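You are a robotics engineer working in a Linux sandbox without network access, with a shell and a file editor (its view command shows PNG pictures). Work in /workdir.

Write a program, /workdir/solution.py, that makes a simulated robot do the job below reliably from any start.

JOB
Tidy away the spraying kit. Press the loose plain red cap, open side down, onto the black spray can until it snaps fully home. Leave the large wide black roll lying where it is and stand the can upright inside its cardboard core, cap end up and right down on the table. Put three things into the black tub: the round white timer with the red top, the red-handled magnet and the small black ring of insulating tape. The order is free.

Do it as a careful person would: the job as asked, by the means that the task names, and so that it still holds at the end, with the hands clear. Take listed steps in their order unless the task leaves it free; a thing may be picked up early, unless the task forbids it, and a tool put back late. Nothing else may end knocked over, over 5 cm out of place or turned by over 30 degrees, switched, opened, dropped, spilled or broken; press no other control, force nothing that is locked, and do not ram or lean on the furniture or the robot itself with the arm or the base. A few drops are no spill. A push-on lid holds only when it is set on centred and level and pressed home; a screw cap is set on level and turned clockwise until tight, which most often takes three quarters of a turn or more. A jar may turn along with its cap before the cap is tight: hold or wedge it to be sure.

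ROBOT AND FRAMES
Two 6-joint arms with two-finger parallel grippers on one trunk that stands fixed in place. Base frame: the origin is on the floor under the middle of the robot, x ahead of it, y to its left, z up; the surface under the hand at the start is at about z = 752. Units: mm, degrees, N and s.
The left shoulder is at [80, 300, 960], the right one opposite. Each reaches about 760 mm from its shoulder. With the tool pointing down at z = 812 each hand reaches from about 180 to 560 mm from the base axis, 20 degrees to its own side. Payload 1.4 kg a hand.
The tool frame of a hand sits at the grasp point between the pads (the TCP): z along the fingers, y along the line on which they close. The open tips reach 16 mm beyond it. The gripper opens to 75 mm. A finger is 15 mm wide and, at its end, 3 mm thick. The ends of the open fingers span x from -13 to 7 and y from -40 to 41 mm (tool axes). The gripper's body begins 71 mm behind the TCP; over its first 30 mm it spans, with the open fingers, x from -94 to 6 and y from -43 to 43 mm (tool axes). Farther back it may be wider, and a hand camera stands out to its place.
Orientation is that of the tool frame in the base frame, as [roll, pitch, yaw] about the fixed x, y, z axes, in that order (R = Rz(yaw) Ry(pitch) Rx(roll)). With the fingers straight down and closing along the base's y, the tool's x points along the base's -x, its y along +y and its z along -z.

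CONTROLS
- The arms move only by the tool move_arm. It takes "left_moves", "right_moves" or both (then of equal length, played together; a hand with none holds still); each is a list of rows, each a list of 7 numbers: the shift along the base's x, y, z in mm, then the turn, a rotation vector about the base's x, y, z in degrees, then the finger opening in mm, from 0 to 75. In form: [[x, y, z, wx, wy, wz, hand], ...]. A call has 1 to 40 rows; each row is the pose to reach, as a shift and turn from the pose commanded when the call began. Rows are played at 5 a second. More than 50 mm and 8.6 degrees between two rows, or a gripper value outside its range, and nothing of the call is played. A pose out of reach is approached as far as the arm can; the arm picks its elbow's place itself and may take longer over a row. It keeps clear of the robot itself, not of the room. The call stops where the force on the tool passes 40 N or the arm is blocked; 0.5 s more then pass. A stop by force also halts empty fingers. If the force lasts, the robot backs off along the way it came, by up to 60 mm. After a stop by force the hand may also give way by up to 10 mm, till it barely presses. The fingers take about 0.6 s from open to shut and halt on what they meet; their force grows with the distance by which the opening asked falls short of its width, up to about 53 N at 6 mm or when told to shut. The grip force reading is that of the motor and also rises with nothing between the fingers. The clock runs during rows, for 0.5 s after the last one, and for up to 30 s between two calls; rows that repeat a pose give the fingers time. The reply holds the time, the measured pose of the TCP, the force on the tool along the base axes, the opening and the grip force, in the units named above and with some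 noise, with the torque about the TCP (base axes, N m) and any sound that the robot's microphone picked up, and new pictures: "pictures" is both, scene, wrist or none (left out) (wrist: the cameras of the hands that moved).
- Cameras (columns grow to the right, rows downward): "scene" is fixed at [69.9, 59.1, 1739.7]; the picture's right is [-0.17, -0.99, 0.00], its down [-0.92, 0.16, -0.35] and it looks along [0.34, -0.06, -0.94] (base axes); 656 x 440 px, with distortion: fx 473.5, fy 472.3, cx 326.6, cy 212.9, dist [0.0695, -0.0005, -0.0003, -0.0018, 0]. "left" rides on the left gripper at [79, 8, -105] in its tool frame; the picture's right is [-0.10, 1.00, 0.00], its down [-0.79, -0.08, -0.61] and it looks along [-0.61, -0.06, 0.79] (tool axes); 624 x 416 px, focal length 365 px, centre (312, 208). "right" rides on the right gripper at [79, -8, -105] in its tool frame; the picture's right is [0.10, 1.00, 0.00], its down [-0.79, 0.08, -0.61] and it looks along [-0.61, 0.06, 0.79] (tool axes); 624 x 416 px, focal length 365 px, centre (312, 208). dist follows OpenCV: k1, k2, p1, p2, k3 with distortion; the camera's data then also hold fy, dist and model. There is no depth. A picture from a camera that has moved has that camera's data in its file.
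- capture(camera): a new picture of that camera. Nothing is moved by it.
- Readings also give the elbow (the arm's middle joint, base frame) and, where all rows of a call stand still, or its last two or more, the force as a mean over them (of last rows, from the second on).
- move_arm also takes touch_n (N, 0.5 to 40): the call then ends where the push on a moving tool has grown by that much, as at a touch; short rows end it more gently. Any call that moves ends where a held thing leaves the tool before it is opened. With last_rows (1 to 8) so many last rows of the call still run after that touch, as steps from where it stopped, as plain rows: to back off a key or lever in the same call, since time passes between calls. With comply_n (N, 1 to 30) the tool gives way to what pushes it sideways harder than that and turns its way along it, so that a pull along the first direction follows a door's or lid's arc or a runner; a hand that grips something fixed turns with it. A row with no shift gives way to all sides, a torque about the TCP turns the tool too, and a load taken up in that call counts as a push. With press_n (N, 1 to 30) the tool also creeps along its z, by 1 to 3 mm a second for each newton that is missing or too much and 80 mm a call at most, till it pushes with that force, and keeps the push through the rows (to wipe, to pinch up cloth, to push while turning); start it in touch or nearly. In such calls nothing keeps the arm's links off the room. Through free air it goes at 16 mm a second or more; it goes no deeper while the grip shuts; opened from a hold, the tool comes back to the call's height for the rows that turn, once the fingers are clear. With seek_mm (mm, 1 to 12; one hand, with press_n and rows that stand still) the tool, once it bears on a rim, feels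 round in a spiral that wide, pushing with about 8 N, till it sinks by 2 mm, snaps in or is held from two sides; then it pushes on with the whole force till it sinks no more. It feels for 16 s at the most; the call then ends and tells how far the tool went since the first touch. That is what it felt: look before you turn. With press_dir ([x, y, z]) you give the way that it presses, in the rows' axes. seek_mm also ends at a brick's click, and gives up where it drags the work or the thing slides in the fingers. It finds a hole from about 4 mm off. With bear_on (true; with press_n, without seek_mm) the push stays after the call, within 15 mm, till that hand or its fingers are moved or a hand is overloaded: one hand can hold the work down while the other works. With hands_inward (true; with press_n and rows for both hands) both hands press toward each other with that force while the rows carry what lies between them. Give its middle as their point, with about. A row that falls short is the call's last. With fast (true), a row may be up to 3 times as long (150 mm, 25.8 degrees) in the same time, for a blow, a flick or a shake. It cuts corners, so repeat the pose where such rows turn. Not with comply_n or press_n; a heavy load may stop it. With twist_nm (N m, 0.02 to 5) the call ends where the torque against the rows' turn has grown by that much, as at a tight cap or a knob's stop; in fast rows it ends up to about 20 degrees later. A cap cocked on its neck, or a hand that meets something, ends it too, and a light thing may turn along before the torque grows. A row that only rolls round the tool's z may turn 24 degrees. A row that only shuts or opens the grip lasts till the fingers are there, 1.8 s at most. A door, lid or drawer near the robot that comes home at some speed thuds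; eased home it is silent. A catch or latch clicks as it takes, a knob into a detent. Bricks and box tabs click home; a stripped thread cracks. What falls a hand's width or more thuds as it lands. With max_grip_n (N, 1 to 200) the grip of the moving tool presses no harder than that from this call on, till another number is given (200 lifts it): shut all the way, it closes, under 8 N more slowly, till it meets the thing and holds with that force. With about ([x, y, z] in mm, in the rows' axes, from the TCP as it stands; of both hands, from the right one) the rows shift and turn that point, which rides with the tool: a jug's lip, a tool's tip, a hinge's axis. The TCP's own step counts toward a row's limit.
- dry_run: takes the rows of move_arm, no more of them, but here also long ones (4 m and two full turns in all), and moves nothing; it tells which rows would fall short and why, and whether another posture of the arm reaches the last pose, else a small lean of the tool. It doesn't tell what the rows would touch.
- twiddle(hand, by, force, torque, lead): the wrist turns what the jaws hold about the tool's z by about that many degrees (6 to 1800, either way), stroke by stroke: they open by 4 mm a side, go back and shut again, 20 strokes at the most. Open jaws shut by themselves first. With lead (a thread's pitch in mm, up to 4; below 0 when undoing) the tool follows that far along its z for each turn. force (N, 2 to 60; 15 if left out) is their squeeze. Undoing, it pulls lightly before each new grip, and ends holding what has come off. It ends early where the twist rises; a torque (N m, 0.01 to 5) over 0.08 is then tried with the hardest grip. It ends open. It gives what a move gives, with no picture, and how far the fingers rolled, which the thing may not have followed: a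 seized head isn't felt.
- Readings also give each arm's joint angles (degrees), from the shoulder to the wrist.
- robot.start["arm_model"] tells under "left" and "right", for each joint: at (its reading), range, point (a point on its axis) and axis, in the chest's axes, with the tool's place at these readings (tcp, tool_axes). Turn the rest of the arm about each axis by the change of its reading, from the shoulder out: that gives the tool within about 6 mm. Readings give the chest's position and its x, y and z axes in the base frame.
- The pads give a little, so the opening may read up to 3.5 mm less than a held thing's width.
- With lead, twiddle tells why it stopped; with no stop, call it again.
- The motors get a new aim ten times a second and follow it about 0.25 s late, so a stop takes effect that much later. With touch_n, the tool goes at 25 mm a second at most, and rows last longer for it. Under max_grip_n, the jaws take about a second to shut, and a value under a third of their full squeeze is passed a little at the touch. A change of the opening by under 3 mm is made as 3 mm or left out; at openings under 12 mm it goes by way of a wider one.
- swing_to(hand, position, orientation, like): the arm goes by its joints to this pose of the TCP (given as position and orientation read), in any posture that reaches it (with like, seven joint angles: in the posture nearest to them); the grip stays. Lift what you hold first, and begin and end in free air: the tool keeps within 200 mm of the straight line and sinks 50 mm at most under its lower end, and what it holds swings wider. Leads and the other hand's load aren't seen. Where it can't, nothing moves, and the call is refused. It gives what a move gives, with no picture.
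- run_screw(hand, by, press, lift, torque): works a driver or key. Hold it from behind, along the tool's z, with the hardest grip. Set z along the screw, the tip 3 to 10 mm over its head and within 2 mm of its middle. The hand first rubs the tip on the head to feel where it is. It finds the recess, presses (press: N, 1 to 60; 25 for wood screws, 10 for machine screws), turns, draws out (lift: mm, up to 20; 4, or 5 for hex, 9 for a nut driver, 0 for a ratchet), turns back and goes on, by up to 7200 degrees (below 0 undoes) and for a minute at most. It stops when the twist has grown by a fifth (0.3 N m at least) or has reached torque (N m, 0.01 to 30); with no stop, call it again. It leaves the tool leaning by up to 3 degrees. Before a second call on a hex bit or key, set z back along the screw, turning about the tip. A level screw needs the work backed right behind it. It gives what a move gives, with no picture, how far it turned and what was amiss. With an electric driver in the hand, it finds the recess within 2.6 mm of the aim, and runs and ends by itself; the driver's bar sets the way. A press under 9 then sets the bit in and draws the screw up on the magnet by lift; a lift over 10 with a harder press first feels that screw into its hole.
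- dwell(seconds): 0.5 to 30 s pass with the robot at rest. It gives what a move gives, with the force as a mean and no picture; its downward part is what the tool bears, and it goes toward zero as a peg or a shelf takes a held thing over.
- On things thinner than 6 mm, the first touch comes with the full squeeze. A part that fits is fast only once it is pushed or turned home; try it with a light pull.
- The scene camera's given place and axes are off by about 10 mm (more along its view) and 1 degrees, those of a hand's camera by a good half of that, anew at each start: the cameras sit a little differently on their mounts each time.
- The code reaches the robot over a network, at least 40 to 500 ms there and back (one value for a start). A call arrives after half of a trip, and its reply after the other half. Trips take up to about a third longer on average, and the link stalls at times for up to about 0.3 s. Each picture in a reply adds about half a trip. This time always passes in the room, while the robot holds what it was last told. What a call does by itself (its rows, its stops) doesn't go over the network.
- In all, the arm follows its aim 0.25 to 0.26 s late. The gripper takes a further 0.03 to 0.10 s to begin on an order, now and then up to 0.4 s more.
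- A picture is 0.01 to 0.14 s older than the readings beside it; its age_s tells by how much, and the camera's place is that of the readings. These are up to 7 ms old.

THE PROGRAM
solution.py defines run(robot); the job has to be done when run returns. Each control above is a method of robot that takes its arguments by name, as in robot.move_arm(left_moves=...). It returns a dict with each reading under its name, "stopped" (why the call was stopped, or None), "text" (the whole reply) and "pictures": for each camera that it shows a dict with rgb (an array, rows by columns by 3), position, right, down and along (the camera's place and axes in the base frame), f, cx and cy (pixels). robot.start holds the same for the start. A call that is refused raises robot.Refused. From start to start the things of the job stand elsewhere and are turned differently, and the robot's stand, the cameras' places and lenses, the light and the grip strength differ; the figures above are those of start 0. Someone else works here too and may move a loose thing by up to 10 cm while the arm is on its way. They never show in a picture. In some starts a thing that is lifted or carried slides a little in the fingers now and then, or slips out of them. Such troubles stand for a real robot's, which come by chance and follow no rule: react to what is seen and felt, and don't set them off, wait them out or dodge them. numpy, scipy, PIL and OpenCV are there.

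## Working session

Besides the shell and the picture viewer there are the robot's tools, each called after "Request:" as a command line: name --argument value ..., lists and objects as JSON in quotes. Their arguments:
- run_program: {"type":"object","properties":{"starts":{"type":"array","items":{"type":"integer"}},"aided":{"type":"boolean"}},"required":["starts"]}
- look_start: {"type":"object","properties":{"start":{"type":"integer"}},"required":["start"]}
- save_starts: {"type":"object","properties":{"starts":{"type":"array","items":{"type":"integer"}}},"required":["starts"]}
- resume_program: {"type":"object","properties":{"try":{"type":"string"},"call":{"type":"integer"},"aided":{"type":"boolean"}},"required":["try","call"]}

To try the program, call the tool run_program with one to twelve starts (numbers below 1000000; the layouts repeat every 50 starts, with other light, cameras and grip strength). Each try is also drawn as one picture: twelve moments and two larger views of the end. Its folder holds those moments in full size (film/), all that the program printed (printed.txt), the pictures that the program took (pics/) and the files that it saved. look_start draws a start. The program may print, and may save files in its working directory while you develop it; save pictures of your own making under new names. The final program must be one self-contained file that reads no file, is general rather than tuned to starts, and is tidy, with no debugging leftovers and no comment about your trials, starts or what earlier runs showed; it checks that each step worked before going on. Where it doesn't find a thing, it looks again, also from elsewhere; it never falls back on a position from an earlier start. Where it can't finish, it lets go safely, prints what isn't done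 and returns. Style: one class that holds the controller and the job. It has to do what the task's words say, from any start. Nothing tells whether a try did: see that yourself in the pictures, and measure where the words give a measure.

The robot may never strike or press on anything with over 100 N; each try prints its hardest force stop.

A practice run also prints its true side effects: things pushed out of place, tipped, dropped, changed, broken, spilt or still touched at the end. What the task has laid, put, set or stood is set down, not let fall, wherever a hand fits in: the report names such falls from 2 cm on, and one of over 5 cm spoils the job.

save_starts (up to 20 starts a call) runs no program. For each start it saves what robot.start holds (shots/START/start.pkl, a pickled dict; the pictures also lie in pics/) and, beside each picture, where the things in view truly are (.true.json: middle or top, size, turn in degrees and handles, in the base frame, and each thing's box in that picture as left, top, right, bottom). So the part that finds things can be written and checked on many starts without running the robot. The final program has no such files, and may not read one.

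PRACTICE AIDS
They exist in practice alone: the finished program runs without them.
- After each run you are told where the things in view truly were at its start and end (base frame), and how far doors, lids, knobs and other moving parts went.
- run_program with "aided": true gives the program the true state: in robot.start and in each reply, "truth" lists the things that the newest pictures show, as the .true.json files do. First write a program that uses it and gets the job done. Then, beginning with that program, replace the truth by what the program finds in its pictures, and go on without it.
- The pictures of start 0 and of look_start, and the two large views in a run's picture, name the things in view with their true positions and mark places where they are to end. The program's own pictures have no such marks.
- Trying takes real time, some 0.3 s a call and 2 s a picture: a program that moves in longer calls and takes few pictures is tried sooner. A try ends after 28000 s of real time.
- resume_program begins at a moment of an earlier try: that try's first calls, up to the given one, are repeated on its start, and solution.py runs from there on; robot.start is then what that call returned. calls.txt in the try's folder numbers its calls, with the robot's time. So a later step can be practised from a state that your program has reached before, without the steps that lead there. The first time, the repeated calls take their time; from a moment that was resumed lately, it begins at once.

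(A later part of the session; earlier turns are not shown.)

```bash
cd /workdir; cat src/p1.py
```

```text
"""Tidy away the spraying kit.

The things are found by fitting their outlines to the pictures. The same fits tell how far the
cameras and hands are from where the robot reads them. Each move is planned against a model of the
hands and the things, and is checked in a new picture afterwards.

Units are mm, degrees and N. A pose is a 4 x 4 matrix, and a thing's origin is the middle of its foot.
"""

import contextlib
import itertools
import math
from collections import Counter
from types import SimpleNamespace as Record

import cv2
import numpy as np

TABLE = 750.0
SIDE = {"left": 1, "right": -1}


# ---------------------------------------------------------------------------------------- poses

def pose(position=(0, 0, 0), turn=(0, 0, 0)):
    """The pose with this position and rotation vector."""
    result = np.eye(4)
    result[:3, :3] = cv2.Rodrigues(np.radians(np.asarray(turn, float)))[0]
    result[:3, 3] = position
    return result


def nudge(six):
    return pose(six[:3], six[3:])


def parts(frame):
    """Position and rotation vector of a pose: the reverse of nudge."""
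    return np.concatenate([frame[:3, 3], np.degrees(cv2.Rodrigues(frame[:3, :3])[0][:, 0])])


def inverse(frame):
    result = np.eye(4)
    result[:3, :3] = frame[:3, :3].T
    result[:3, 3] = -frame[:3, 3] @ frame[:3, :3]
    return result


def carry(frame, points):
    return points @ frame[:3, :3].T + frame[:3, 3]


def shifted(frame, shift):
    result = frame.copy()
    result[:3, 3] += shift
    return result


def raised(frame, height):
    return shifted(frame, (0, 0, height))


def yawed(position, yaw):
    return pose(position, (0, 0, yaw))


def yaw_of(frame):
    """The heading of a pose, read from its y axis."""
    return math.degrees(math.atan2(-frame[0, 1], frame[1, 1]))


def leaning(position, heading, tilt):
    """A tool pose whose fingers close level and lean from straight down toward the heading."""
    return yawed(position, heading) @ pose(turn=(0, 180 - tilt, 0))


def apart(one, other):
    return float(np.linalg.norm(one[:3, 3] - other[:3, 3]))


def adjoint(frame):
    """Turns a nudge in the axes of frame into the same nudge in its parent's axes."""
    rotation = frame[:3, :3]
    lever = np.cross(frame[:3, 3], rotation.T).T * math.pi / 180
    return np.block([[rotation, lever], [np.zeros((3, 3)), rotation]])


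def tidy_pose(position, axes):
    """The pose nearest to three rounded axes."""
    left, _, right = np.linalg.svd(np.array(axes, float).T)
    result = pose(position)
    result[:3, :3] = left @ right
    return result


# ----------------------------------------------------------------------------------------- arms

LINKS = np.array([(60, 0, 960), (20, 0, 0), (0, 0, 264), (-60, 0, 245), (0, 0, 74), (0, 0, 0)], float)
REST = np.array([0, 0, 0, 0, 90, 0])
TOOL = np.array([43.9, 0, 166.4])
JOINT_LOW = np.array([-148, -88, 14, -88, 2, -118])
JOINT_HIGH = np.array([173, 118, 175, 88, 178, 118])
JOINT_STIFFNESS = np.array([80, 80, 80, 10, 10, 10]) * 1000  # N mm per radian

# What lies between an arm's readings and the truth: joint offsets, sag of joints 2 to 5 for each
# 100 mm of overhang, a nudge of the arm's foot and a shift of the tool.
ARM_MEAN = np.array([0, 0, 0, 0, 0, 0, 0.05, 0, 0.3, 0.3, 0, 0, 0, 0, -0.8, 0, 0, 0, 0])
ARM_SPREAD = np.array([0.8, 0.6, 0.6, 3, 3, 3, 0.15, 0.15, 0.3, 0.3, 10, 10, 10, 0.3, 0.4, 0.1, 1.5, 1.5, 1.5])


def joint_axes(hand):
    side = SIDE[hand]
    return np.array([(0, 0, -side), (0, 1, 0), (0, 1, 0), (0, 1, 0), (-side, 0, 0), (0, 0, -side)], float)


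def arm_foot(hand):
    return np.array([60, 300.0 * SIDE[hand], 960])


def stand_gap(points):
    """How far points are from the plate that the arms stand on, and from the arms' feet."""
    x, y, z = points[:, 0], np.abs(points[:, 1]), points[:, 2]
    beyond = np.maximum([(x - 162, y - 434, z - 862), (np.hypot(x - 60, y - 300) - 68, 0 * y, z - 1010)], 0)
    return np.linalg.norm(beyond, axis=1).min(0)


def behind_stand(points, eye):
    """Which points the stand's plate hides from an eye above it."""
    share = (855 - points[:, 2:]) / np.maximum(eye[2] - points[:, 2:], 1)
    return (0 < share[:, 0]) & (share[:, 0] < 1) & (stand_gap(points + share * (eye - points)) < 2)


def bearing(hand, point):
    """The heading from an arm's foot to a point."""
    x, y = point[:2] - arm_foot(hand)[:2]
    return math.degrees(math.atan2(y, x))


def span_to(placed):
    """How far a pose is from the nearer arm's foot."""
    return min(math.dist(placed[:2, 3], arm_foot(hand)[:2]) for hand in SIDE)


def joint_frames(hand, joints):
    """The frames of the six joints and, last, that of the tool."""
    frames = [pose((0, 300 * SIDE[hand], 0))]
    for link, axis, angle in zip(LINKS, joint_axes(hand), joints - REST):
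        frames.append(frames[-1] @ pose(link, axis * angle))
    return frames[1:] + [frames[-1] @ pose(TOOL)]


def solve_joints(hand, tool):
    """The joint angles for a tool pose, elbow up. Out of reach, the elbow gets a value below its range."""
    side = SIDE[hand]
    x, y, z = tool[:3, 3] - tool[:3, :3] @ TOOL - arm_foot(hand)
    swing = math.atan2(y, x)
    cos, sin = math.cos(swing), math.sin(swing)
    ahead, across, up = np.array([(cos, sin, 0), (-sin, cos, 0), (0, 0, 1)]) @ tool[:3, :3]
    pitch = math.atan2(ahead[2], up[2]) % math.tau
    sway, roll = math.asin(max(-1, min(1, -across[2]))), math.atan2(across[0], across[1])
    out, height = math.hypot(x, y) - 20 - 74 * math.sin(pitch), z - 74 * math.cos(pitch)
    upper, fore = 264, math.hypot(60, 245)
    cosine = (out ** 2 + height ** 2 - upper ** 2 - fore ** 2) / (2 * upper * fore)
    bend = math.acos(max(-1, cosine)) if cosine <= 1 else 1 - cosine
    shoulder = math.atan2(out, height) - math.atan2(fore * math.sin(bend), upper + fore * math.cos(bend))
    elbow = bend + math.atan2(60, 245)
    return np.degrees([-side * swing, shoulder, elbow, pitch - shoulder - elbow,
                       math.pi / 2 - side * sway, -side * roll])


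def joint_room(joints):
    """How far the joints are from the ends of their ranges. For the elbow, the reach that is left counts."""
    rooms = np.minimum(joints - JOINT_LOW, JOINT_HIGH - joints)
    bend = joints[2] - JOINT_LOW[2]
    rooms[2] = min(rooms[2], bend * abs(bend) / 51 - 7)
    return float(rooms.min())


def tamed(joints):
    """The nearest posture within the joints' ranges in which the elbow can't snap through."""
    lack = max(0, 29 - joints[2])
    return np.clip(joints + lack * np.array([0, -0.49, 1, -0.51, 0, 0]), JOINT_LOW + 1, JOINT_HIGH - 1)


def overhangs(joints):
    """How far the arm's weight hangs out from joints 2 to 5, in units of 100 mm."""
    _, shoulder, elbow, wrist, sway, _ = np.radians(joints)
    pitch = shoulder + elbow + wrist
    hand_out = (74 + 70 * math.sin(sway)) * math.sin(pitch)
    fore_out = hand_out + 245 * math.sin(shoulder + elbow) - 60 * math.cos(shoulder + elbow)
    return np.array([fore_out + 264 * math.sin(shoulder), fore_out, hand_out, -70 * math.cos(sway) * math.cos(pitch)]) / 100


def joint_errors(joints, errors):
    """Offset and sag of each joint in this posture."""
    return errors[:6] + np.concatenate([[0], errors[6:10] * overhangs(joints), [0]])


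def joint_stick(joints):
    """How far friction holds each joint back from its aim."""
    return np.array([0.22, *np.maximum(0.15 * overhangs(joints)[:2], 0.3), 0.27, 0.25, 0.25])


def joint_give(hand, joints):
    """How far each joint's aim has to be ahead for the tool to bear one newton."""
    *frames, tool = joint_frames(hand, joints)
    levers = [np.cross(frame[:3, :3] @ axis, (tool - frame)[:3, 3])[2] for frame, axis in zip(frames, joint_axes(hand))]
    return np.degrees(levers / JOINT_STIFFNESS)


def foot_error(hand, errors):
    return pose(arm_foot(hand)) @ nudge(errors[10:16]) @ pose(-arm_foot(hand))


def true_tool(hand, joints, errors):
    """Where the tool is when the joints read these angles."""
    tool = joint_frames(hand, joints + joint_errors(joints, errors))[-1]
    return foot_error(hand, errors) @ tool @ pose(errors[16:])


def read_joints(hand, tool, errors):
    """What the joints read when the tool is at this pose."""
    joints = solve_joints(hand, inverse(foot_error(hand, errors)) @ tool @ pose(-errors[16:]))
    return joints - joint_errors(joints - errors[:6], errors)


# --------------------------------------------------------------------------------------- shapes

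# An edge is known by what lies on its inner side. A faint one helps a fit, but need not show.
RED, DARK, LIGHT, WHITE, ANY, FAINT, NONE = range(7)


def make_shape(profile, core=(0, 0), gap=3.0):
    """A profile of (radius, height, outline up to the next point, ring edge) swept round a rectangle."""
    table = np.array(profile, float)
    corners = table[:, :2]
    radius, height = corners.max(0)
    solid = np.zeros((680, 240), np.uint8)
    closed = corners if corners[-1, 1] == 0 else np.vstack([corners, (0, 0)])
    cv2.fillPoly(solid, [np.round((closed + (0, 60)) * 2).astype(np.int32)], 1)
    shadow = np.maximum.accumulate(solid[::-1])[::-1]

    def distances(mask):
        outside, inside = (cv2.distanceTransform(m, cv2.DIST_L2, cv2.DIST_MASK_PRECISE) for m in (1 - mask, mask))
        return (outside - inside) / 2

    count = 4 * max(4, round(math.pi * radius / 2 / gap))
    angles = (np.arange(count) + 0.5) * math.tau / count
    normals = np.column_stack([np.cos(angles), np.sin(angles)])
    centres = np.sign(normals) * core
    for axis, sign in itertools.product((0, 1), (-1, 1)):
        normal, along = np.eye(2)[axis] * sign, np.eye(2)[1 - axis]
        steps = np.linspace(-1, 1, int(2 * core[1 - axis] / gap))[:, None]
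        centres = np.vstack([centres, (normal + steps * along) * core])
        normals = np.vstack([normals, normal + 0 * steps])
    shape = Record(corners=corners, outlines=table[:, 2].astype(int), rings=table[:, 3].astype(int),
                   core=np.array(core, float), gap=gap, radius=radius, height=height, arc=count,
                   centres=centres, normals=normals, solid=distances(solid), shadow=distances(shadow),
                   reach=radius + math.hypot(*core))
    levels = np.linspace(0, height, int(height / 16) + 2)
    widths = [(solid[int(2 * level) + 120 - (level > 0)].nonzero()[0].max()) / 2 for level in levels]
    shape.skin = np.vstack([ring_points(shape, width, level)[::3] for width, level in zip(widths, levels)])
    return shape


def ring_points(shape, radius, height):
    return np.column_stack([shape.centres + shape.normals * radius, np.full(len(shape.normals), height)])


def distance(shape, field, points):
    """Signed distance from points, in the shape's axes, to its solid or to its shadow from above."""
    x = np.maximum(np.abs(points[..., 0]) - shape.core[0], 0)
    y = np.maximum(np.abs(points[..., 1]) - shape.core[1], 0)
    column = np.minimum(2 * np.sqrt(x * x + y * y), field.shape[1] - 1)
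    row = np.clip(2 * points[..., 2] + 120, 0, field.shape[0] - 1)
    return field[row.astype(int), column.astype(int)]


def hides(shape, points, eye):
    """Which points the shape hides from the eye."""
    rays = eye - points
    lengths = np.linalg.norm(rays, axis=1, keepdims=True)
    rays = rays / lengths
    span = math.hypot(shape.height / 2, shape.reach)
    nearest = (((0, 0, shape.height / 2) - points) * rays).sum(1, keepdims=True)
    first, last = np.maximum(nearest - span, 0.8), np.minimum(nearest + span, lengths)
    steps = first + np.maximum(last - first, 0) * np.linspace(0, 1, 70) ** 1.5
    return (distance(shape, shape.solid, points[:, None] + rays[:, None] * steps[..., None]) < -1.1).any(1)


def make_edges(groups):
    """Joins groups of (points, tangents, inward directions, kind)."""
    groups = [(p, np.broadcast_to(t, p.shape), np.broadcast_to(i, p.shape), np.full(len(p), k))
              for p, t, i, k in groups if k != NONE]
    return Record(**dict(zip(("points", "tangents", "inward", "kinds"), map(np.concatenate, zip(*groups)))))


def some_edges(edges, chosen):
    return Record(**{key: values[chosen] for key, values in vars(edges).items()})


def shape_edges(shape, eye):
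    """The outline and the ring edges that a shape shows to an eye."""
    spans = np.diff(shape.corners, axis=0)
    lengths = np.linalg.norm(spans, axis=1)
    slopes = spans / lengths[:, None]
    eye_out = ((eye[:2] - shape.centres) * shape.normals).sum(1)
    facing = [rise * (eye_out - r) - run * (eye[2] - z) for (r, z), (run, rise) in zip(shape.corners, slopes)]
    nowhere = np.zeros(len(eye_out), bool)
    fronts = [nowhere] + [f > 0 for f in facing] + [nowhere]
    normals = np.column_stack([shape.normals, 0 * eye_out])
    tangents, up = np.cross((0, 0, 1), normals), np.array([0, 0, 1])
    groups = []
    for i, (r, z) in enumerate(shape.corners):
        if r == 0:
            continue
        thinned = np.arange(len(normals)) % (1 if shape.core.any() else max(1, int(0.7 * shape.radius / r))) == 0
        before, after, onward = fronts[i], fronts[i + 1], slopes[i % len(slopes)]
        for chosen, kind, (run, rise) in ((before & ~after, shape.outlines[i - 1], -slopes[i - 1]),
                                          (after & ~before, shape.outlines[i], onward),
                                          (before & after, shape.rings[i], onward)):
            chosen = chosen & thinned
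            groups.append((ring_points(shape, r, z)[chosen], tangents[chosen], normals[chosen] * run + up * rise, kind))
    for i, (run, rise) in enumerate(slopes):
        count = int(lengths[i] / shape.gap + 0.5)
        here, beside = facing[i][:shape.arc], np.roll(facing[i][:shape.arc], -1)
        for j in np.nonzero((here * beside < 0) & (rise > 0.05))[0]:
            share = here[j] / (here[j] - beside[j])
            normal = normals[j] * (1 - share) + normals[(j + 1) % shape.arc] * share
            normal /= np.linalg.norm(normal)
            r, z = (shape.corners[i] + spans[i] * (np.arange(count)[:, None] + 0.5) / max(count, 1)).T
            points = np.append(shape.centres[j], 0) + np.outer(r, normal) + np.outer(z, up)
            groups.append((points, normal * run + up * rise, up * run - normal * rise, shape.outlines[i]))
    edges = make_edges(groups)
    # Seen at a glancing angle, a red top mirrors the room and its far edge is lost.
    mirrored = (edges.kinds == RED) & (edges.points[:, 2] > shape.height - 5) & (edges.points[:, :2] @ eye[:2] < 0)
    mirrored &= eye[2] - shape.height < 0.35 * math.hypot(*eye[:2])
    edges = some_edges(edges, ~mirrored & ~hides(shape, edges.points, eye))
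    if shape.core.any() or WHITE in edges.kinds:
        # White tells only against the thing itself, and black only against something else.
        backed = hides(shape, edges.points, 4 * edges.points - 3 * eye)
        edges.kinds[(edges.kinds == WHITE) & ~backed] = ANY
        edges = some_edges(edges, (edges.kinds != DARK) | ~backed)
    return edges
< truncated lines 345-359 >
... *kinds) for r, z, *kinds in CAP_PROFILE]),
    "roll": make_shape([(57.05, 0, DARK, NONE), (57.05, 48, DARK, NONE), (41.2, 48, NONE, LIGHT),
                        (38.1, 48, NONE, NONE), (38.1, 0, NONE, NONE)]),
    "tape": make_shape([(30.65, 0, DARK, NONE), (30.65, 19, DARK, NONE), (20.6, 19, NONE, LIGHT),
                        (18.5, 19, NONE, NONE), (18.5, 0, NONE, NONE)]),
    "timer": make_shape([(31, 0, NONE, NONE), (31, 34, NONE, NONE), (30.5, 50.1, RED, RED), (27.8, 56.9, RED, NONE),
                         (19.9, 60.9, RED, NONE), (0, 62, RED, NONE)]),
    "magnet": make_shape([(20.6, 0, FAINT, NONE), (20.9, 9.5, FAINT, NONE), (6.7, 12.5, RED, RED), (6.5, 22.4, RED, NONE),
                          (11.4, 37, RED, NONE), (12.4, 62, RED, NONE), (8, 71, RED, NONE), (0, 71, RED, NONE)], gap=2),
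    "tub": make_shape([(8.8, 0, DARK, NONE), (20.7, 79.3, DARK, NONE), (22.1, 80.1, DARK, NONE), (21.7, 85, DARK, NONE),
                       (17.5, 85, NONE, NONE), (6, TUB_FLOOR, NONE, NONE), (0, TUB_FLOOR, NONE, NONE)],
                      core=(67, 39.5), gap=5),
}


# ---------------------------------------------------------------------------------------- hands

def box(xs, ys, zs):
    return list(itertools.product(xs, ys, zs))


def hand_pieces(hand, opening):
    """Convex pieces of the fingers and the gripper's body, in the tool's axes."""
    pieces = []
    for side in (-1, 1):
        finger = [[(6, 37.5, 16), (6, 40.5, 16), (-7, 37.5, 17), (6, 44.5, -9), (6, 37.5, -9), (-29, 38.3, -9)],
                  [(6, 44.5, -9), (6, 61, -49), (-29, 38.3, -9), (6, 38, -9)] + box((6, -82), (41, 61), (-68,))]
        if side < 0:
            finger += [box((6, -60), (0, 61), (-62.4, -70)), box((6, -60), (0, 32), (-62.4, -78))]
        pieces += [(np.array(piece) + (0, (opening - 75) / 2, 0)) * (1, side, 1) for piece in finger]
    pieces.append(np.array(box((-1, -90), (-43, 43), (-69, -90))))
    return [piece * (1, -SIDE[hand], 1) for piece in pieces]


def finger_edges(hand):
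    """The edges that the open fingers show to their own camera."""
    lines = [((-1, 1), (6, 40.95, 12), (6, 44.3, -7), (0, -1, 0)),
             ((-1, 1), (6, 46.75, -15), (6, 58.85, -44), (0, -1, 0)),
             ((-1, 1), (-8.4, 37.2, 13), (-45.9, 39.4, -28), (0, 1, 0)),
             ((-1, 1), (6, 38.2, 16), (6, 38.7, 16), (0, 0, -1)),
             ((-1,), (6, 60.8, -55), (6, 60.8, -65), (0, -1, 0)),
             ((1,), (2.5, 60.8, -61.8), (-24, 60.8, -61.8), (0, -1, 0)),
             ((-1,), (6, 25, -62.45), (6, 8, -62.45), (0, 0, -1)),
             ((1,), (-1.45, 2, -69), (-1.45, 16, -69), (0, 0, -1))]
    groups = []
    for sides, first, last, inward in lines:
        for side in sides:
            mirror = np.array([1, -side * SIDE[hand], 1])
            points = np.linspace(first, last, max(2, int(math.dist(first, last) / 2.5))) * mirror
            groups.append((points, (points[-1] - points[0]) / math.dist(first, last), inward * mirror, DARK))
    return make_edges(groups)


def camera_mount(hand):
    """The hand camera's pose in the tool's axes, as drawn."""
    side = SIDE[hand]
    axes = [(-0.098 * side, 0.995, 0), (-0.787, -0.077 * side, -0.612), (-0.609, -0.06 * side, 0.791)]
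    return tidy_pose((79, 8 * side, -105), axes)


def hand_balls(hand, opening, mount):
    """Balls (x, y, z, radius) that cover the hand, its camera and its wrist, in the tool's axes."""
    balls = []
    for z in (15, 11, 6, 0, -7, -15, -24, -34, -44, -54, -62):
        far = np.interp(z, (-54, -43, -28, 13, 16), (-91, -62, -46, -8.4, -5))
        outer = np.interp(z, (-49, -9, 16), (61, 44.5, 40.5))
        for x in np.linspace(6, far, 2 + int((6 - far) / 9)):
            thick = outer if z < -50 else np.interp(x, (far, 6), (max(40.5, outer - 10), outer))
            for y in [thick] + [37.5] * (z > -20 or x in (6, far)):
                balls += [(x, side * (y + (opening - 75) / 2), z, 0) for side in (-1, 1)]
    balls += [(*point, 9) for point in box(np.linspace(-3, -85, 7), np.linspace(-34, 34, 6), (-72,))]
    balls += [(-44, 0, z, 30) for z in range(-100, -200, -15)] + [(-105, 0, -170, 45)]
    eye = carry(mount, np.array([0, 0, -12.0]))
    balls += [(*point, 6) for point in np.linspace((-15, 0, eye[2] - 5), eye - (0, 0, 5), 14)] + [(*eye, 18)]
    return np.array(balls)


# ------------------------------------------------------------------------------------- pictures

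def make_picture(shot, shrink=1):
    """A camera's reply, made ready for fitting."""
    rgb = cv2.resize(np.asarray(shot["rgb"], np.float32), None, fx=1 / shrink, fy=1 / shrink, interpolation=cv2.INTER_AREA)
    white = np.percentile(rgb.mean(2), 90)
    rgb = rgb / white
    grey, redness = rgb.mean(2), rgb[..., 0] - rgb[..., 1:].max(2)
    red = (redness > 0.07) & (redness > 0.22 * rgb[..., 0])
    nearby = cv2.dilate(cv2.blur(grey, (5, 5)), np.ones((35, 35)))  # Under a bright light, black has a sheen.
    dark = (grey < np.maximum(0.5, 0.62 * nearby)) & (np.ptp(rgb, axis=2) < 0.06 + 0.25 * grey)
    return Record(placed=tidy_pose(shot["position"], [shot["right"], shot["down"], shot["along"]]),
                  focal=np.array([shot["f"], shot.get("fy", shot["f"])]) / shrink, bend=shot.get("dist"),
                  centre=np.array([shot["cx"], shot["cy"]]) / shrink - 0.5, rgb=rgb,
                  free=np.ones(grey.shape, bool), jaws=Record(mask=np.zeros(grey.shape, bool), mount=pose(), opening=0),
                  layers=[(redness, red), (-grey, dark), (grey, None), (grey, grey > 0.65)] + [(grey, None)] * 2, slopes={})


def project(picture, points):
    """Pixels of points that are given in the camera's axes."""
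    depth = np.maximum(points[..., 2], 1)
    x, y = np.clip(points[..., 0] / depth, -5, 5), np.clip(points[..., 1] / depth, -5, 5)
    if picture.bend is not None:
        k1, k2, p1, p2, k3 = picture.bend
        r2 = np.minimum(x * x + y * y, 2)
        scale = 1 + r2 * (k1 + r2 * (k2 + r2 * k3))
        x, y = (x * scale + 2 * p1 * x * y + p2 * (r2 + 2 * x * x), y * scale + p1 * (r2 + 2 * y * y) + 2 * p2 * x * y)
    return np.stack([x, y], -1) * picture.focal + picture.centre


def look_up(image, pixels):
    """An image's values at pixels; zero outside."""
    grid = pixels.reshape(-1, pixels.shape[-2], 2).astype(np.float32)
    return cv2.remap(image, grid, None, cv2.INTER_LINEAR).reshape(pixels.shape[:-1] + image.shape[2:])


def in_view(picture, pixels, also=False):
    return look_up((picture.free | also).astype(np.float32), pixels) > 0.99


def edges_in_view(picture, points, stark):
    """Which edge points, given in the camera's axes, show. Stark ones between the fingers show against them."""
    pixels, jaws = project(picture, points), picture.jaws
    between = stark & (np.abs(carry(jaws.mount, points)[:, 1]) < jaws.opening / 2 + 2)
    return (points[:, 2] > 30) & np.where(between, in_view(picture, pixels, jaws.mask), in_view(picture, pixels))


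def cover(picture, points, grow):
    """The mask of the convex hull of points that are given in the camera's axes."""
    mask = np.zeros(picture.free.shape, np.uint8)
    hull = cv2.convexHull(np.round(project(picture, points)).astype(np.int32))
    cv2.fillConvexPoly(mask, hull, 1)
    cv2.polylines(mask, [hull], True, 1, max(1, int(2 * grow)))
    return mask > 0


def edge_pixels(picture, edges, placed):
    """Pixels and outward normals of the edges of a thing that is placed so before the camera."""
    pixels, along, inner = (project(picture, carry(placed, edges.points + 0.1 * step))
                            for step in (0, edges.tangents, edges.inward))
    normals = (along - pixels)[:, ::-1] * (-1, 1)
    normals /= np.maximum(np.linalg.norm(normals, axis=1, keepdims=True), 1e-9)
    return pixels, normals * np.where(((inner - pixels) * normals).sum(1) > 0, -1, 1)[:, None]


def contrast(picture, pixels, normals, kinds, blur):
    """The slope of each edge's own colour across it and along it, at pixels of shape (..., edges, 2)."""
    height = picture.free.shape[0]
    if blur not in picture.slopes:
        stack = []
        for kind, (layer, coloured) in enumerate(picture.layers):
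            smooth = cv2.GaussianBlur(layer, (0, 0), blur)
            weight = (picture.free | picture.jaws.mask & (kind == RED)).astype(np.float32)
            if coloured is not None:
                weight *= cv2.dilate(coloured.astype(np.uint8), np.ones((5 + 2 * int(blur),) * 2))
            weight[[0, -1]] = 0
            stack.append(np.dstack([cv2.Sobel(smooth, -1, *order, scale=-1 / 8) * weight for order in ((1, 0), (0, 1))]))
        picture.slopes[blur] = np.vstack(stack)
    rows = np.clip(pixels[..., 1], 0, height - 1) + kinds * height
    slope = look_up(picture.slopes[blur], np.stack([pixels[..., 0], rows], -1))
    across = slope[..., 0] * normals[:, 0] + slope[..., 1] * normals[:, 1]
    along = np.abs(slope[..., 0] * normals[:, 1] - slope[..., 1] * normals[:, 0])
    return np.where(kinds >= ANY, np.abs(across), across), along


def evidence(picture, pixels, normals, kinds, blur, lenience=2.0):
    """From 0 to 1: how well the picture bears out these edges. With little lenience, every kind has to show."""
    across, along = contrast(picture, pixels, normals, kinds, blur)
    strength = np.maximum(across - 1.5 * along, 0) * math.hypot(blur, 1) * np.where(kinds == ANY, 0.6, 1)
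    members = (kinds[:, None] == np.unique(kinds)).astype(np.float32)
    counts = members.sum(0)
    means = strength / (strength + 0.02) @ members / counts
    weights = np.minimum(counts, 12) * np.where(np.unique(kinds) == FAINT, 0.15, 1)
    return np.exp(np.log(means + lenience) @ weights / weights.sum()) - lenience


def edge_offsets(picture, pixels, normals, kinds, reach):
    """How far out the nearest fitting step in colour lies from each pixel, and a weight for it."""
    steps = np.arange(-reach - 1, reach + 2)
    across, along = contrast(picture, pixels + normals * steps[:, None, None], normals, kinds, 0.7)
    middle = across[1:-1]
    peaks = (middle >= across[:-2]) & (middle >= across[2:]) & (middle > along[1:-1])
    best = (np.sqrt(np.abs(middle)) * peaks * np.exp(-0.6 * (steps[1:-1, None] / reach) ** 2)).argmax(0)
    each = np.arange(len(pixels))
    before, peak, after = (across[best + i, each] for i in range(3))
    fine = np.clip(0.5 * (before - after) / np.minimum(before - 2 * peak + after, -1e-9), -0.5, 0.5)
    return steps[best + 1] + fine, np.clip((peak - 0.008) / 0.03, 0, 1) * peaks[best, each]


def pixel_motion(picture, points, placed):
    """How the pixels of points move with a nudge of the thing."""
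    pixels = project(picture, carry(placed, points))
    return np.stack([(project(picture, carry(placed @ nudge(step), points)) - pixels) * 100
                     for step in np.eye(6) / 100], -1)


def rough_search(picture, edges, placed, covariance):
    """The nudge that brings the edges onto the picture's, sought along the two least certain ways."""
    pixels, normals = edge_pixels(picture, edges, placed)
    motion, root = pixel_motion(picture, edges.points, placed), np.linalg.cholesky(covariance)
    _, sizes, ways = np.linalg.svd((motion.mean(0) @ root))
    step = 1.5 if sizes[0] < 8 else 3
    ranges = [np.arange(-count, count + 1) * step / size for size in sizes for count in [int(3.3 * size / step)]]
    grid = np.stack(np.meshgrid(*ranges), -1).reshape(-1, 2)
    nudges = grid @ ways[:2] @ root.T
    moved = pixels + (nudges @ motion.reshape(-1, 6).T).reshape(len(nudges), -1, 2)
    scores = evidence(picture, moved, normals, edges.kinds, 1.2 if step < 2 else 2.4)
    return nudges[(scores - 0.008 * (grid ** 2).sum(1)).argmax()]


def fit_outline(picture, edges_at, expected, covariance):
    """Fits a thing's pose before the camera, from the expected one. None where too little of it is in view."""
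    edges = edges_at(expected)
    if len(edges.points) < 12:
        return None
    change, prior = rough_search(picture, edges, expected, covariance), np.linalg.inv(covariance)
    for reach in (7, 5, 3, 2, 2):
        placed = expected @ nudge(change)
        edges = edges_at(placed) if reach > 2 else edges
        if len(edges.points) < 12:
            return None
        pixels, normals = edge_pixels(picture, edges, placed)
        offsets, weights = edge_offsets(picture, pixels, normals, edges.kinds, reach)
        motion = (pixel_motion(picture, edges.points, placed) * normals[..., None]).sum(1)
        step = np.zeros(6)
        for _ in range(3):
            robust = weights / (1 + ((motion @ step - offsets) / (0.3 * reach)) ** 2) / (0.35 * reach) ** 2
            step = np.linalg.solve(motion.T @ (motion * robust[:, None]) + prior,
                                   motion.T @ (robust * offsets) - prior @ change)
        change = change + step
    # What all edges of one picture have in common is no better known for there being many of them.
    scale = picture.focal[0] / np.linalg.norm(placed[:3, 3])
    common = np.column_stack([motion * (0.4, 0.4, 0.4, 0.7, 0.7, 0.4), 0.8 * normals,
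                              np.full(len(offsets), math.hypot(0.3, 0.3 * scale))])
    trust = robust * min(1, 40 / len(offsets)) / (1 + (0.4 * scale) ** 2)
    system = np.column_stack([common, motion, motion @ step - offsets]) * np.sqrt(trust)[:, None]
    reduced = np.linalg.qr(np.vstack([system, np.eye(9, 16)]), mode="r")[9:15, 9:]
    placed = expected @ nudge(change)
    outline = *edge_pixels(picture, edges, placed), edges.kinds
    return Record(placed=placed, rows=reduced[:, :6], misfit=reduced[:, 6], edges=len(offsets),
                  swell=float(robust @ (offsets - motion @ step) / (robust.sum() + 1e-6)),
                  score=float(evidence(picture, *outline, 1.2)), strict=float(evidence(picture, *outline, 1.2, 0.1)))


def sweep(picture, camera, shape, rests, places):
    """For each place on the table, how well the picture shows the shape there, and in which rest pose."""
    to_camera = inverse(camera)
    scores = np.zeros((len(rests), len(places)))
    tile = 0.15 * np.linalg.norm(places.mean(0) - camera[:3, 3])
    _, tiles = np.unique(np.floor(places[:, :2] / tile), axis=0, return_inverse=True)
    for number in range(tiles.max() + 1):
        chosen = np.nonzero(tiles.ravel() == number)[0]
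        middle = places[chosen].mean(0)
        for i, rest in enumerate(rests):
            placed = to_camera @ shifted(rest, middle)
            edges = shape_edges(shape, inverse(placed)[:3, 3])
            strides = 1 + np.bincount(edges.kinds)[edges.kinds] // 36
            edges = some_edges(edges, np.arange(len(strides)) % strides == 0)
            points = carry(placed, edges.points) + ((places[chosen] - middle) @ camera[:3, :3])[:, None]
            normals = edge_pixels(picture, edges, placed)[1]
            scores[i, chosen] = evidence(picture, project(picture, points), normals, edges.kinds, 1.2, 0.1)
    return scores.max(0), scores.argmax(0)
```

```bash
cd /workdir; sed -n 343,361p src/p1.py; echo ------; sed -n 1,270p src/p2.py
```

```text
        edges = some_edges(edges, (edges.kinds != DARK) | ~backed)
    return edges


CAP_SEAT = 147.0
TUB_FLOOR = 3.0
CAP_PROFILE = [(32.1, 0, RED, RED), (31.7, 46.8, RED, NONE), (30.6, 49.5, RED, NONE), (28.2, 51, RED, NONE),
               (0, 51, RED, NONE)]
CAN_TOP = [(32.2, 128, ANY, NONE), (32.2, 140.5, ANY, NONE), (31.3, 145.5, ANY, ANY), (24.9, 158.1, ANY, NONE),
           (15.7, 164.4, NONE, NONE), (15.5, 167, NONE, NONE), (7.4, 167, WHITE, NONE), (7, 179, WHITE, WHITE),
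           (0, 179, WHITE, NONE)]
SHAPES = {
    "cap": make_shape(CAP_PROFILE),
    # The can's sides help to find it, but the label on them would mislead a close fit.
    "whole can": make_shape([(31.8, 0, ANY, NONE)] + CAN_TOP),
    "can": make_shape([(31.8, 0, ANY, NONE), (32.2, 10, NONE, NONE)] + CAN_TOP),
    "capped can": make_shape([(31.8, 0, FAINT, NONE)] + [(r, CAP_SEAT + z, *kinds) for r, z, *kinds in CAP_PROFILE]),
    "roll": make_shape([(57.05, 0, DARK, NONE), (57.05, 48, DARK, NONE), (41.2, 48, NONE, LIGHT),
                        (38.1, 48, NONE, NONE), (38.1, 0, NONE, NONE)]),
------


# --------------------------------------------------------------------------------------- grasps

LOOSE = ("magnet", "tape", "timer")
NAMES = ("tub", "roll", "cap", "timer", "tape", "can", "magnet")
HOSTS = {"cap": "can", "magnet": "tub", "tape": "tub", "timer": "tub", "tub": "tub", "can": "roll"}
SQUEEZE = {"cap": 8, "can": 30, "timer": 20, "magnet": 25, "tape": 15, "tub": 25}
WEIGHT = {"cap": 0.2, "can": 3.5, "timer": 1.1, "magnet": 1.4, "tape": 0.3, "tub": 0}
SURE = {"tub": 0.5, "roll": 0.45, "cap": 0.55, "timer": 0.55, "tape": 0.55, "can": 0.47, "magnet": 0.49}
AMPLE = 15
TUB_HOME = 42
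TUB_FAR = 610
FETCH_SPANS = ((600, 9), (588, 3), (570, 1), (550, 0))  # Each with its cost.
CLUTTER_TOP = TABLE + 55
MAP_CORNER, MAP_CELL, MAP_CELLS = np.array([-100.0, -900.0]), 5.0, (220, 360)


def grasps(name):
    """Ways to hold an upright thing: the tool's pose in its axes, the width held, the openings to take and leave it."""
    found = []
    for tilt in range(0, 70, 5):
        cos, sin = math.cos(math.radians(tilt)), math.sin(math.radians(tilt))
        ahead, low = min(3, 4 + 6 * cos - 16 * sin), 5 + 16 * cos + 6 * sin
        below_top = min(52, (54 - (32 + ahead) * sin) / cos)
        ways = {"cap": [((ahead, 0, 33), 64, 75, 75, 0.25 * abs(tilt - 15))],
                "can": [((min(ahead, -1), 0, CAP_SEAT + 51 - below_top), 65, 75, 75, 0)],
                "timer": [((ahead, 0, 38), 62, 75, 71, 0), ((ahead, 0, 48), 62, 75, 71, 1)],
                "magnet": [((ahead, 0, 52), 24, 48, 36, 0), ((ahead, 0, 62), 24, 48, 36, 2)],
                "tape": [((max(-5, tilt / 6 - 11.5), side, low), 14, 38, 24, 0) for side in (-23.5, 23.5)]
                + [((ahead - 3, 0, low), 61, 75, 70, 0)]}[name]
        found += [Record(tool=leaning(place, 0, tilt), width=width, take=take, leave=leave, cost=cost + 0.06 * abs(tilt - 20),
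                         lift=SHAPES["capped can" if name == "can" else name].height - place[2] + 38)
                  for place, width, take, leave, cost in ways]
    return sorted(found, key=lambda grasp: grasp.cost)


def pinches():
    """Ways to hold the tub by its rim, with the fingers along the wall and sloping as it does."""
    tub, found = SHAPES["tub"], []
    for place, normal in zip(ring_points(tub, 19.6, tub.height - 5), tub.normals):
        corner = np.abs(normal).min() > 0.01
        for side, tilt in itertools.product((-1, 1), range(20, 75, 5)):
            tip_depth = 16 * math.cos(math.radians(tilt)) + 6 * math.sin(math.radians(tilt))
            wall = yawed(place, math.degrees(math.atan2(normal[1], normal[0])) - 90 * side) @ pose(turn=(-8 * side, 0, 0))
            found.append(Record(tool=wall @ leaning((-4, 0, tip_depth - 10), 0, tilt), width=7, take=28, leave=28, lift=40,
                                cost=0.06 * tilt + 2 * corner))
    return found


def blend(first, last, share):
    """The pose that lies this share of the way from first to last."""
    result = first @ pose(turn=share * parts(inverse(first) @ last)[3:])
    result[:3, 3] = first[:3, 3] + share * (last[:3, 3] - first[:3, 3])
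    return result


def step_count(first, last, shift, turn):
    return math.ceil(max(apart(first, last) / shift, np.linalg.norm(parts(inverse(first) @ last)[3:]) / turn, 1))


def best_of(options):
    return max(filter(None, options), key=lambda option: option.score, default=None)


class Job:
    """The controller, what it knows of the table, and the steps of the job."""

    def __init__(self, robot):
        self.robot = robot
        self.readings = dict(robot.start)
        self.openings = {hand: 75.0 for hand in SIDE}
        self.leads = {hand: np.zeros(6) for hand in SIDE}
        self.borne = {hand: 0.0 for hand in SIDE}
        self.mounts = {hand: camera_mount(hand) for hand in SIDE}
        self.finger_shots = {hand: [robot.start["pictures"][hand]] for hand in SIDE}
        self.mean, self.spread, self.values = np.zeros((3, 0))
        self.covariance = np.zeros((0, 0))
        self.errors = {hand: self.add_unknowns(ARM_MEAN, ARM_SPREAD) for hand in SIDE}
        self.errors["scene"] = self.add_unknowns(np.zeros(6), (8, 8, 15, 1, 1, 1))
        self.sightings, self.calibrated = [], set()
        self.things, self.stowed, self.lost, self.hunches, self.newest = {}, {}, {}, {}, {}
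        self.load = self.active = self.working_on = self.tub_home = self.open_table = self.spare_spots = None
        self.relays, self.mishaps, self.alarms, self.searches = Counter(), Counter(), Counter(), Counter()
        self.capped = self.snapped = False

    # ------------------------------------------------------------------------------ estimating

    def add_unknowns(self, mean, spread):
        """Adds numbers to those that are estimated, and tells where they are kept."""
        first = len(self.mean)
        self.mean, self.values = np.append(self.mean, mean), np.append(self.values, mean)
        self.spread = np.append(self.spread, spread)
        known, self.covariance = self.covariance, np.diag(self.spread ** 2)
        self.covariance[:first, :first] = known
        return slice(first, len(self.mean))

    def note(self, name, placed, loose=5.0, sunk=0.5, shape=None):
        """Takes a thing to be at a new place, give or take loose mm along the table and sunk mm in height."""
        up = np.abs(placed[2, :3])
        spread = np.concatenate([loose + (sunk - loose) * up, 0.4 * sunk + loose * up * (name == "tub")])
        shape = shape or (self.things[name].shape if name in self.things else SHAPES[name])
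        self.things[name] = Record(shape=shape, base=placed, at=self.add_unknowns(np.zeros(6), spread), sunk=sunk)

    def lose(self, name):
        """Gives up a thing's place, and keeps in mind where it was last."""
        self.lost[name] = self.place_of(name)
        del self.things[name]

    def place_of(self, name):
        if self.load and self.load.name == name:
            return self.tool(self.load.hand) @ self.load.grip
        thing = self.things[name]
        return thing.base @ nudge(self.values[thing.at])

    def camera(self, view, errors=None):
        errors = self.values[self.errors[view.source]] if errors is None else errors
        if view.source == "scene":
            return view.given @ nudge(errors)
        return true_tool(view.source, view.joints, errors) @ self.mounts[view.source]

    def expect(self, view, thing):
        """A thing's pose before a camera, the unknowns that it depends on, and how it moves with them."""
        placed = inverse(self.camera(view)) @ thing.base @ nudge(self.values[thing.at])
        unknowns = np.r_[self.errors[view.source], thing.at]
        return placed, unknowns, np.hstack([-adjoint(inverse(placed)) @ view.motion, np.eye(6)])

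    def estimate(self):
        """Brings all unknowns into line with all sightings; one that disagrees counts for less."""
        for _ in range(2):
            information = np.diag(self.spread ** -2.0)
            pull = (self.mean - self.values) / self.spread ** 2
            for view, thing, fit in self.sightings:
                placed, unknowns, motion = self.expect(view, thing)
                misfit = fit.rows @ parts(inverse(fit.placed) @ placed) + fit.misfit
                rows = fit.rows @ motion
                fit.weight = 1 / (1 + misfit @ misfit / 16) if hasattr(fit, "weight") else 1
                information[np.ix_(unknowns, unknowns)] += fit.weight * rows.T @ rows
                pull[unknowns] -= fit.weight * rows.T @ misfit
            self.covariance = np.linalg.inv(information)
            self.values = self.values + self.covariance @ pull

    # --------------------------------------------------------------------------------- looking

    def fit_mount(self, hand):
        """Finds how a hand's camera sits from the open fingers, dark in all of its pictures."""
        shots = self.finger_shots[hand]
        picture = make_picture({**shots[0], "rgb": np.max([shot["rgb"] for shot in shots], axis=0)})
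        edges = finger_edges(hand)

        def edges_at(placed):
            return some_edges(edges, in_view(picture, project(picture, carry(placed, edges.points))))

        covariance = np.diag([5, 5, 5, 0.5, 0.5, 0.5]) ** 2
        fits = [fit_outline(picture, edges_at, inverse(camera_mount(hand) @ pose((0, 0, depth))), covariance)
                for depth in range(-12, 13, 4)]
        self.mounts[hand] = inverse(best_of(fits).placed)

    def mask_hand(self, picture, hand):
        mount, opening = self.mounts[hand], self.readings[f"{hand}_opening"]
        pieces = hand_pieces(hand, opening)
        masks = np.array([cover(picture, carry(inverse(mount), piece), 5) for piece in pieces])
        body = masks[[piece[:, 2].max() < -60 for piece in pieces]].any(0)
        picture.free, picture.jaws = ~masks.any(0), Record(mask=~body, mount=mount, opening=opening)

    def mask_arms(self, picture, camera):
        cube = np.array(box((-42, 42), (-42, 42), (-42, 42)))
        for hand in SIDE:
            joints = self.joints(hand)
            frames = [inverse(camera) @ frame for frame in joint_frames(hand, joints)]
            for one, other in zip(frames[:4], frames[1:5]):
                picture.free &= ~cover(picture, np.vstack([carry(one, cube), carry(other, cube)]), 3)
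            tool = inverse(camera) @ self.tool(hand)
            if self.load and self.load.hand == hand:
                picture.free &= ~cover(picture, carry(tool @ self.load.grip, self.things[self.load.name].shape.skin), 4)
            for piece in (np.vstack(hand_pieces(hand, self.openings[hand]) + [box((-140, 0), (-35, 35), (-135, -205))]),
                          np.array(box((-20, 100), (-18, 18), (-105, -140)))):
                picture.free &= ~cover(picture, carry(tool, piece), 4)

    def take_view(self, source, shrink=1):
        """A new picture, without the robot's own parts, and the view that it was taken from."""
        shot = self.robot.capture(camera=source)["pictures"][source]
        picture = make_picture(shot, shrink)
        view = Record(source=source, given=picture.placed, joints=None if source == "scene" else self.joints(source))
        if source == "scene":
            self.mask_arms(picture, self.camera(view))
        else:
            if len(self.finger_shots[source]) < 4 and self.readings[f"{source}_opening"] > 74.6:
                self.finger_shots[source].append(shot)
                self.fit_mount(source)
            self.mask_hand(picture, source)
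        errors, back = self.values[self.errors[source]], inverse(self.camera(view))
        view.motion = np.column_stack([parts(back @ self.camera(view, errors + step)) * 50
                                       for step in np.eye(len(errors)) / 50])
        return picture, view

    def edge_finder(self, picture, camera, name, shape, places=None, oval=0):
        """A function that gives the edges of a thing that are in view, for any pose before the camera."""
        places = places or {other: self.place_of(other) for other in self.things}
        others = [(self.things[other].shape, inverse(place) @ camera) for other, place in places.items()
                  if other != name]

        def edges_at(placed):
            edges = shape_edges(shape, inverse(placed)[:3, 3])
            edges.points *= 1 + oval * (1 - edges.points[:, 2:] / shape.height) * (1, -1, 0)
            points = carry(placed, edges.points)
            shown = edges_in_view(picture, points, (edges.kinds == RED) & (name == "can"))
            shown &= ~behind_stand(carry(camera, points), camera[:3, 3])
            for other, to_other in others:
                if shown.any():
                    shown[shown] = ~hides(other, carry(to_other, points[shown]), to_other[:3, 3])
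            edges_at.share = shown.mean()
            return some_edges(edges, shown)

        return edges_at

    def track(self, picture, view, name):
        """Looks for a thing where it should be: True if it is there, False if not, None if out of view."""
        thing = self.things[name]
        expected, unknowns, motion = self.expect(view, thing)
        covariance = motion @ self.covariance[np.ix_(unknowns, unknowns)] @ motion.T
        slack = np.diag(np.concatenate([3 - 2 * np.abs(thing.base[2, :3]), (0.5, 0.5, 2 if name == "tub" else 0.5)]))
        edges_at = self.edge_finder(picture, self.camera(view), name, thing.shape)
        edges_at(expected)
        share = edges_at.share
        vague = np.trace(covariance[:3, :3]) > 15 ** 2
        fit = share > (0.5 if vague else 0.2) and fit_outline(picture, edges_at, expected, covariance + slack ** 2)
        self.trace("track", view.source, name, share, fit, picture, edges_at, expected)
        if not fit or fit.score < (0.3 if name == "can" else 0.35) or vague and fit.strict < 0.4:
            return False if share > 0.5 else None
        misfit = fit.rows @ parts(inverse(fit.placed) @ expected) + fit.misfit
        if misfit @ np.linalg.solve(fit.rows @ covariance @ fit.rows.T + np.eye(6), misfit) > 30:
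            if share < 0.4:
                return None
            self.note(name, self.place_of(name), loose=8, sunk=thing.sunk)
        self.sightings.append((view, self.things[name], fit))
        self.estimate()
        return True

    def look(self, source):
        """Takes a picture and tells, for each thing, whether it shows where it should."""
        picture, view = self.take_view(source)
        held = self.load and self.load.name
        order = [name for name in ("roll", "cap", "timer", "tape", "tub", "magnet", "can") if name in self.things]
        seen = {held: self.check_load(picture)} if held and source == self.load.hand else {}
        for _ in range(2):
            seen.update({name: self.track(picture, view, name) for name in order if name != held and not seen.get(name)})
            if source in self.calibrated:
                break
        self.newest[source] = picture, view
        return seen

    def check_load(self, picture):
        """Measures how the held thing sits in the fingers: True if well, False if not, None if it is hidden."""
        load, shape = self.load, self.things[self.load.name].shape
        to_camera, to_grip = inverse(self.mounts[load.hand]), adjoint(inverse(load.grip))
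        # The cap's open end goes oval in a grip.
        oval = max(0, 65 - self.readings[f"{load.hand}_opening"]) / 86 if load.name == "cap" else 0
        edges_at = self.edge_finder(picture, self.tool(load.hand) @ self.mounts[load.hand], load.name, shape, oval=oval)
        edges_at(to_camera @ load.grip)
        if edges_at.share < 0.3:
            return None
        still, wide, swung = (to_grip @ np.diag(spread) ** 2 @ to_grip.T
                              for spread in ((2, 1, 2, 0.7, 1, 1), (6, 1, 6, 1, 8, 3), (1.5, 0.7, 1.5, 0.3, 4, 0.3)))
        others = [(load.grip, wide)]
        if load.name == "can":  # It hangs plumb unless it was knocked.
            still = np.diag((0.7, 0.7, 1.5, 0.15, 0.15, 0.5)) ** 2
            others = [(pose(turn=(0, lean, 0)) @ load.grip, swung) for lean in (-10, 10, -20, 20)]
        slides = [(load.grip @ pose((0, 0, -slide)), still + np.diag((2, 0, 25, 0, 0, 0))) for slide in (8, 20, 32)]
        best = None
```

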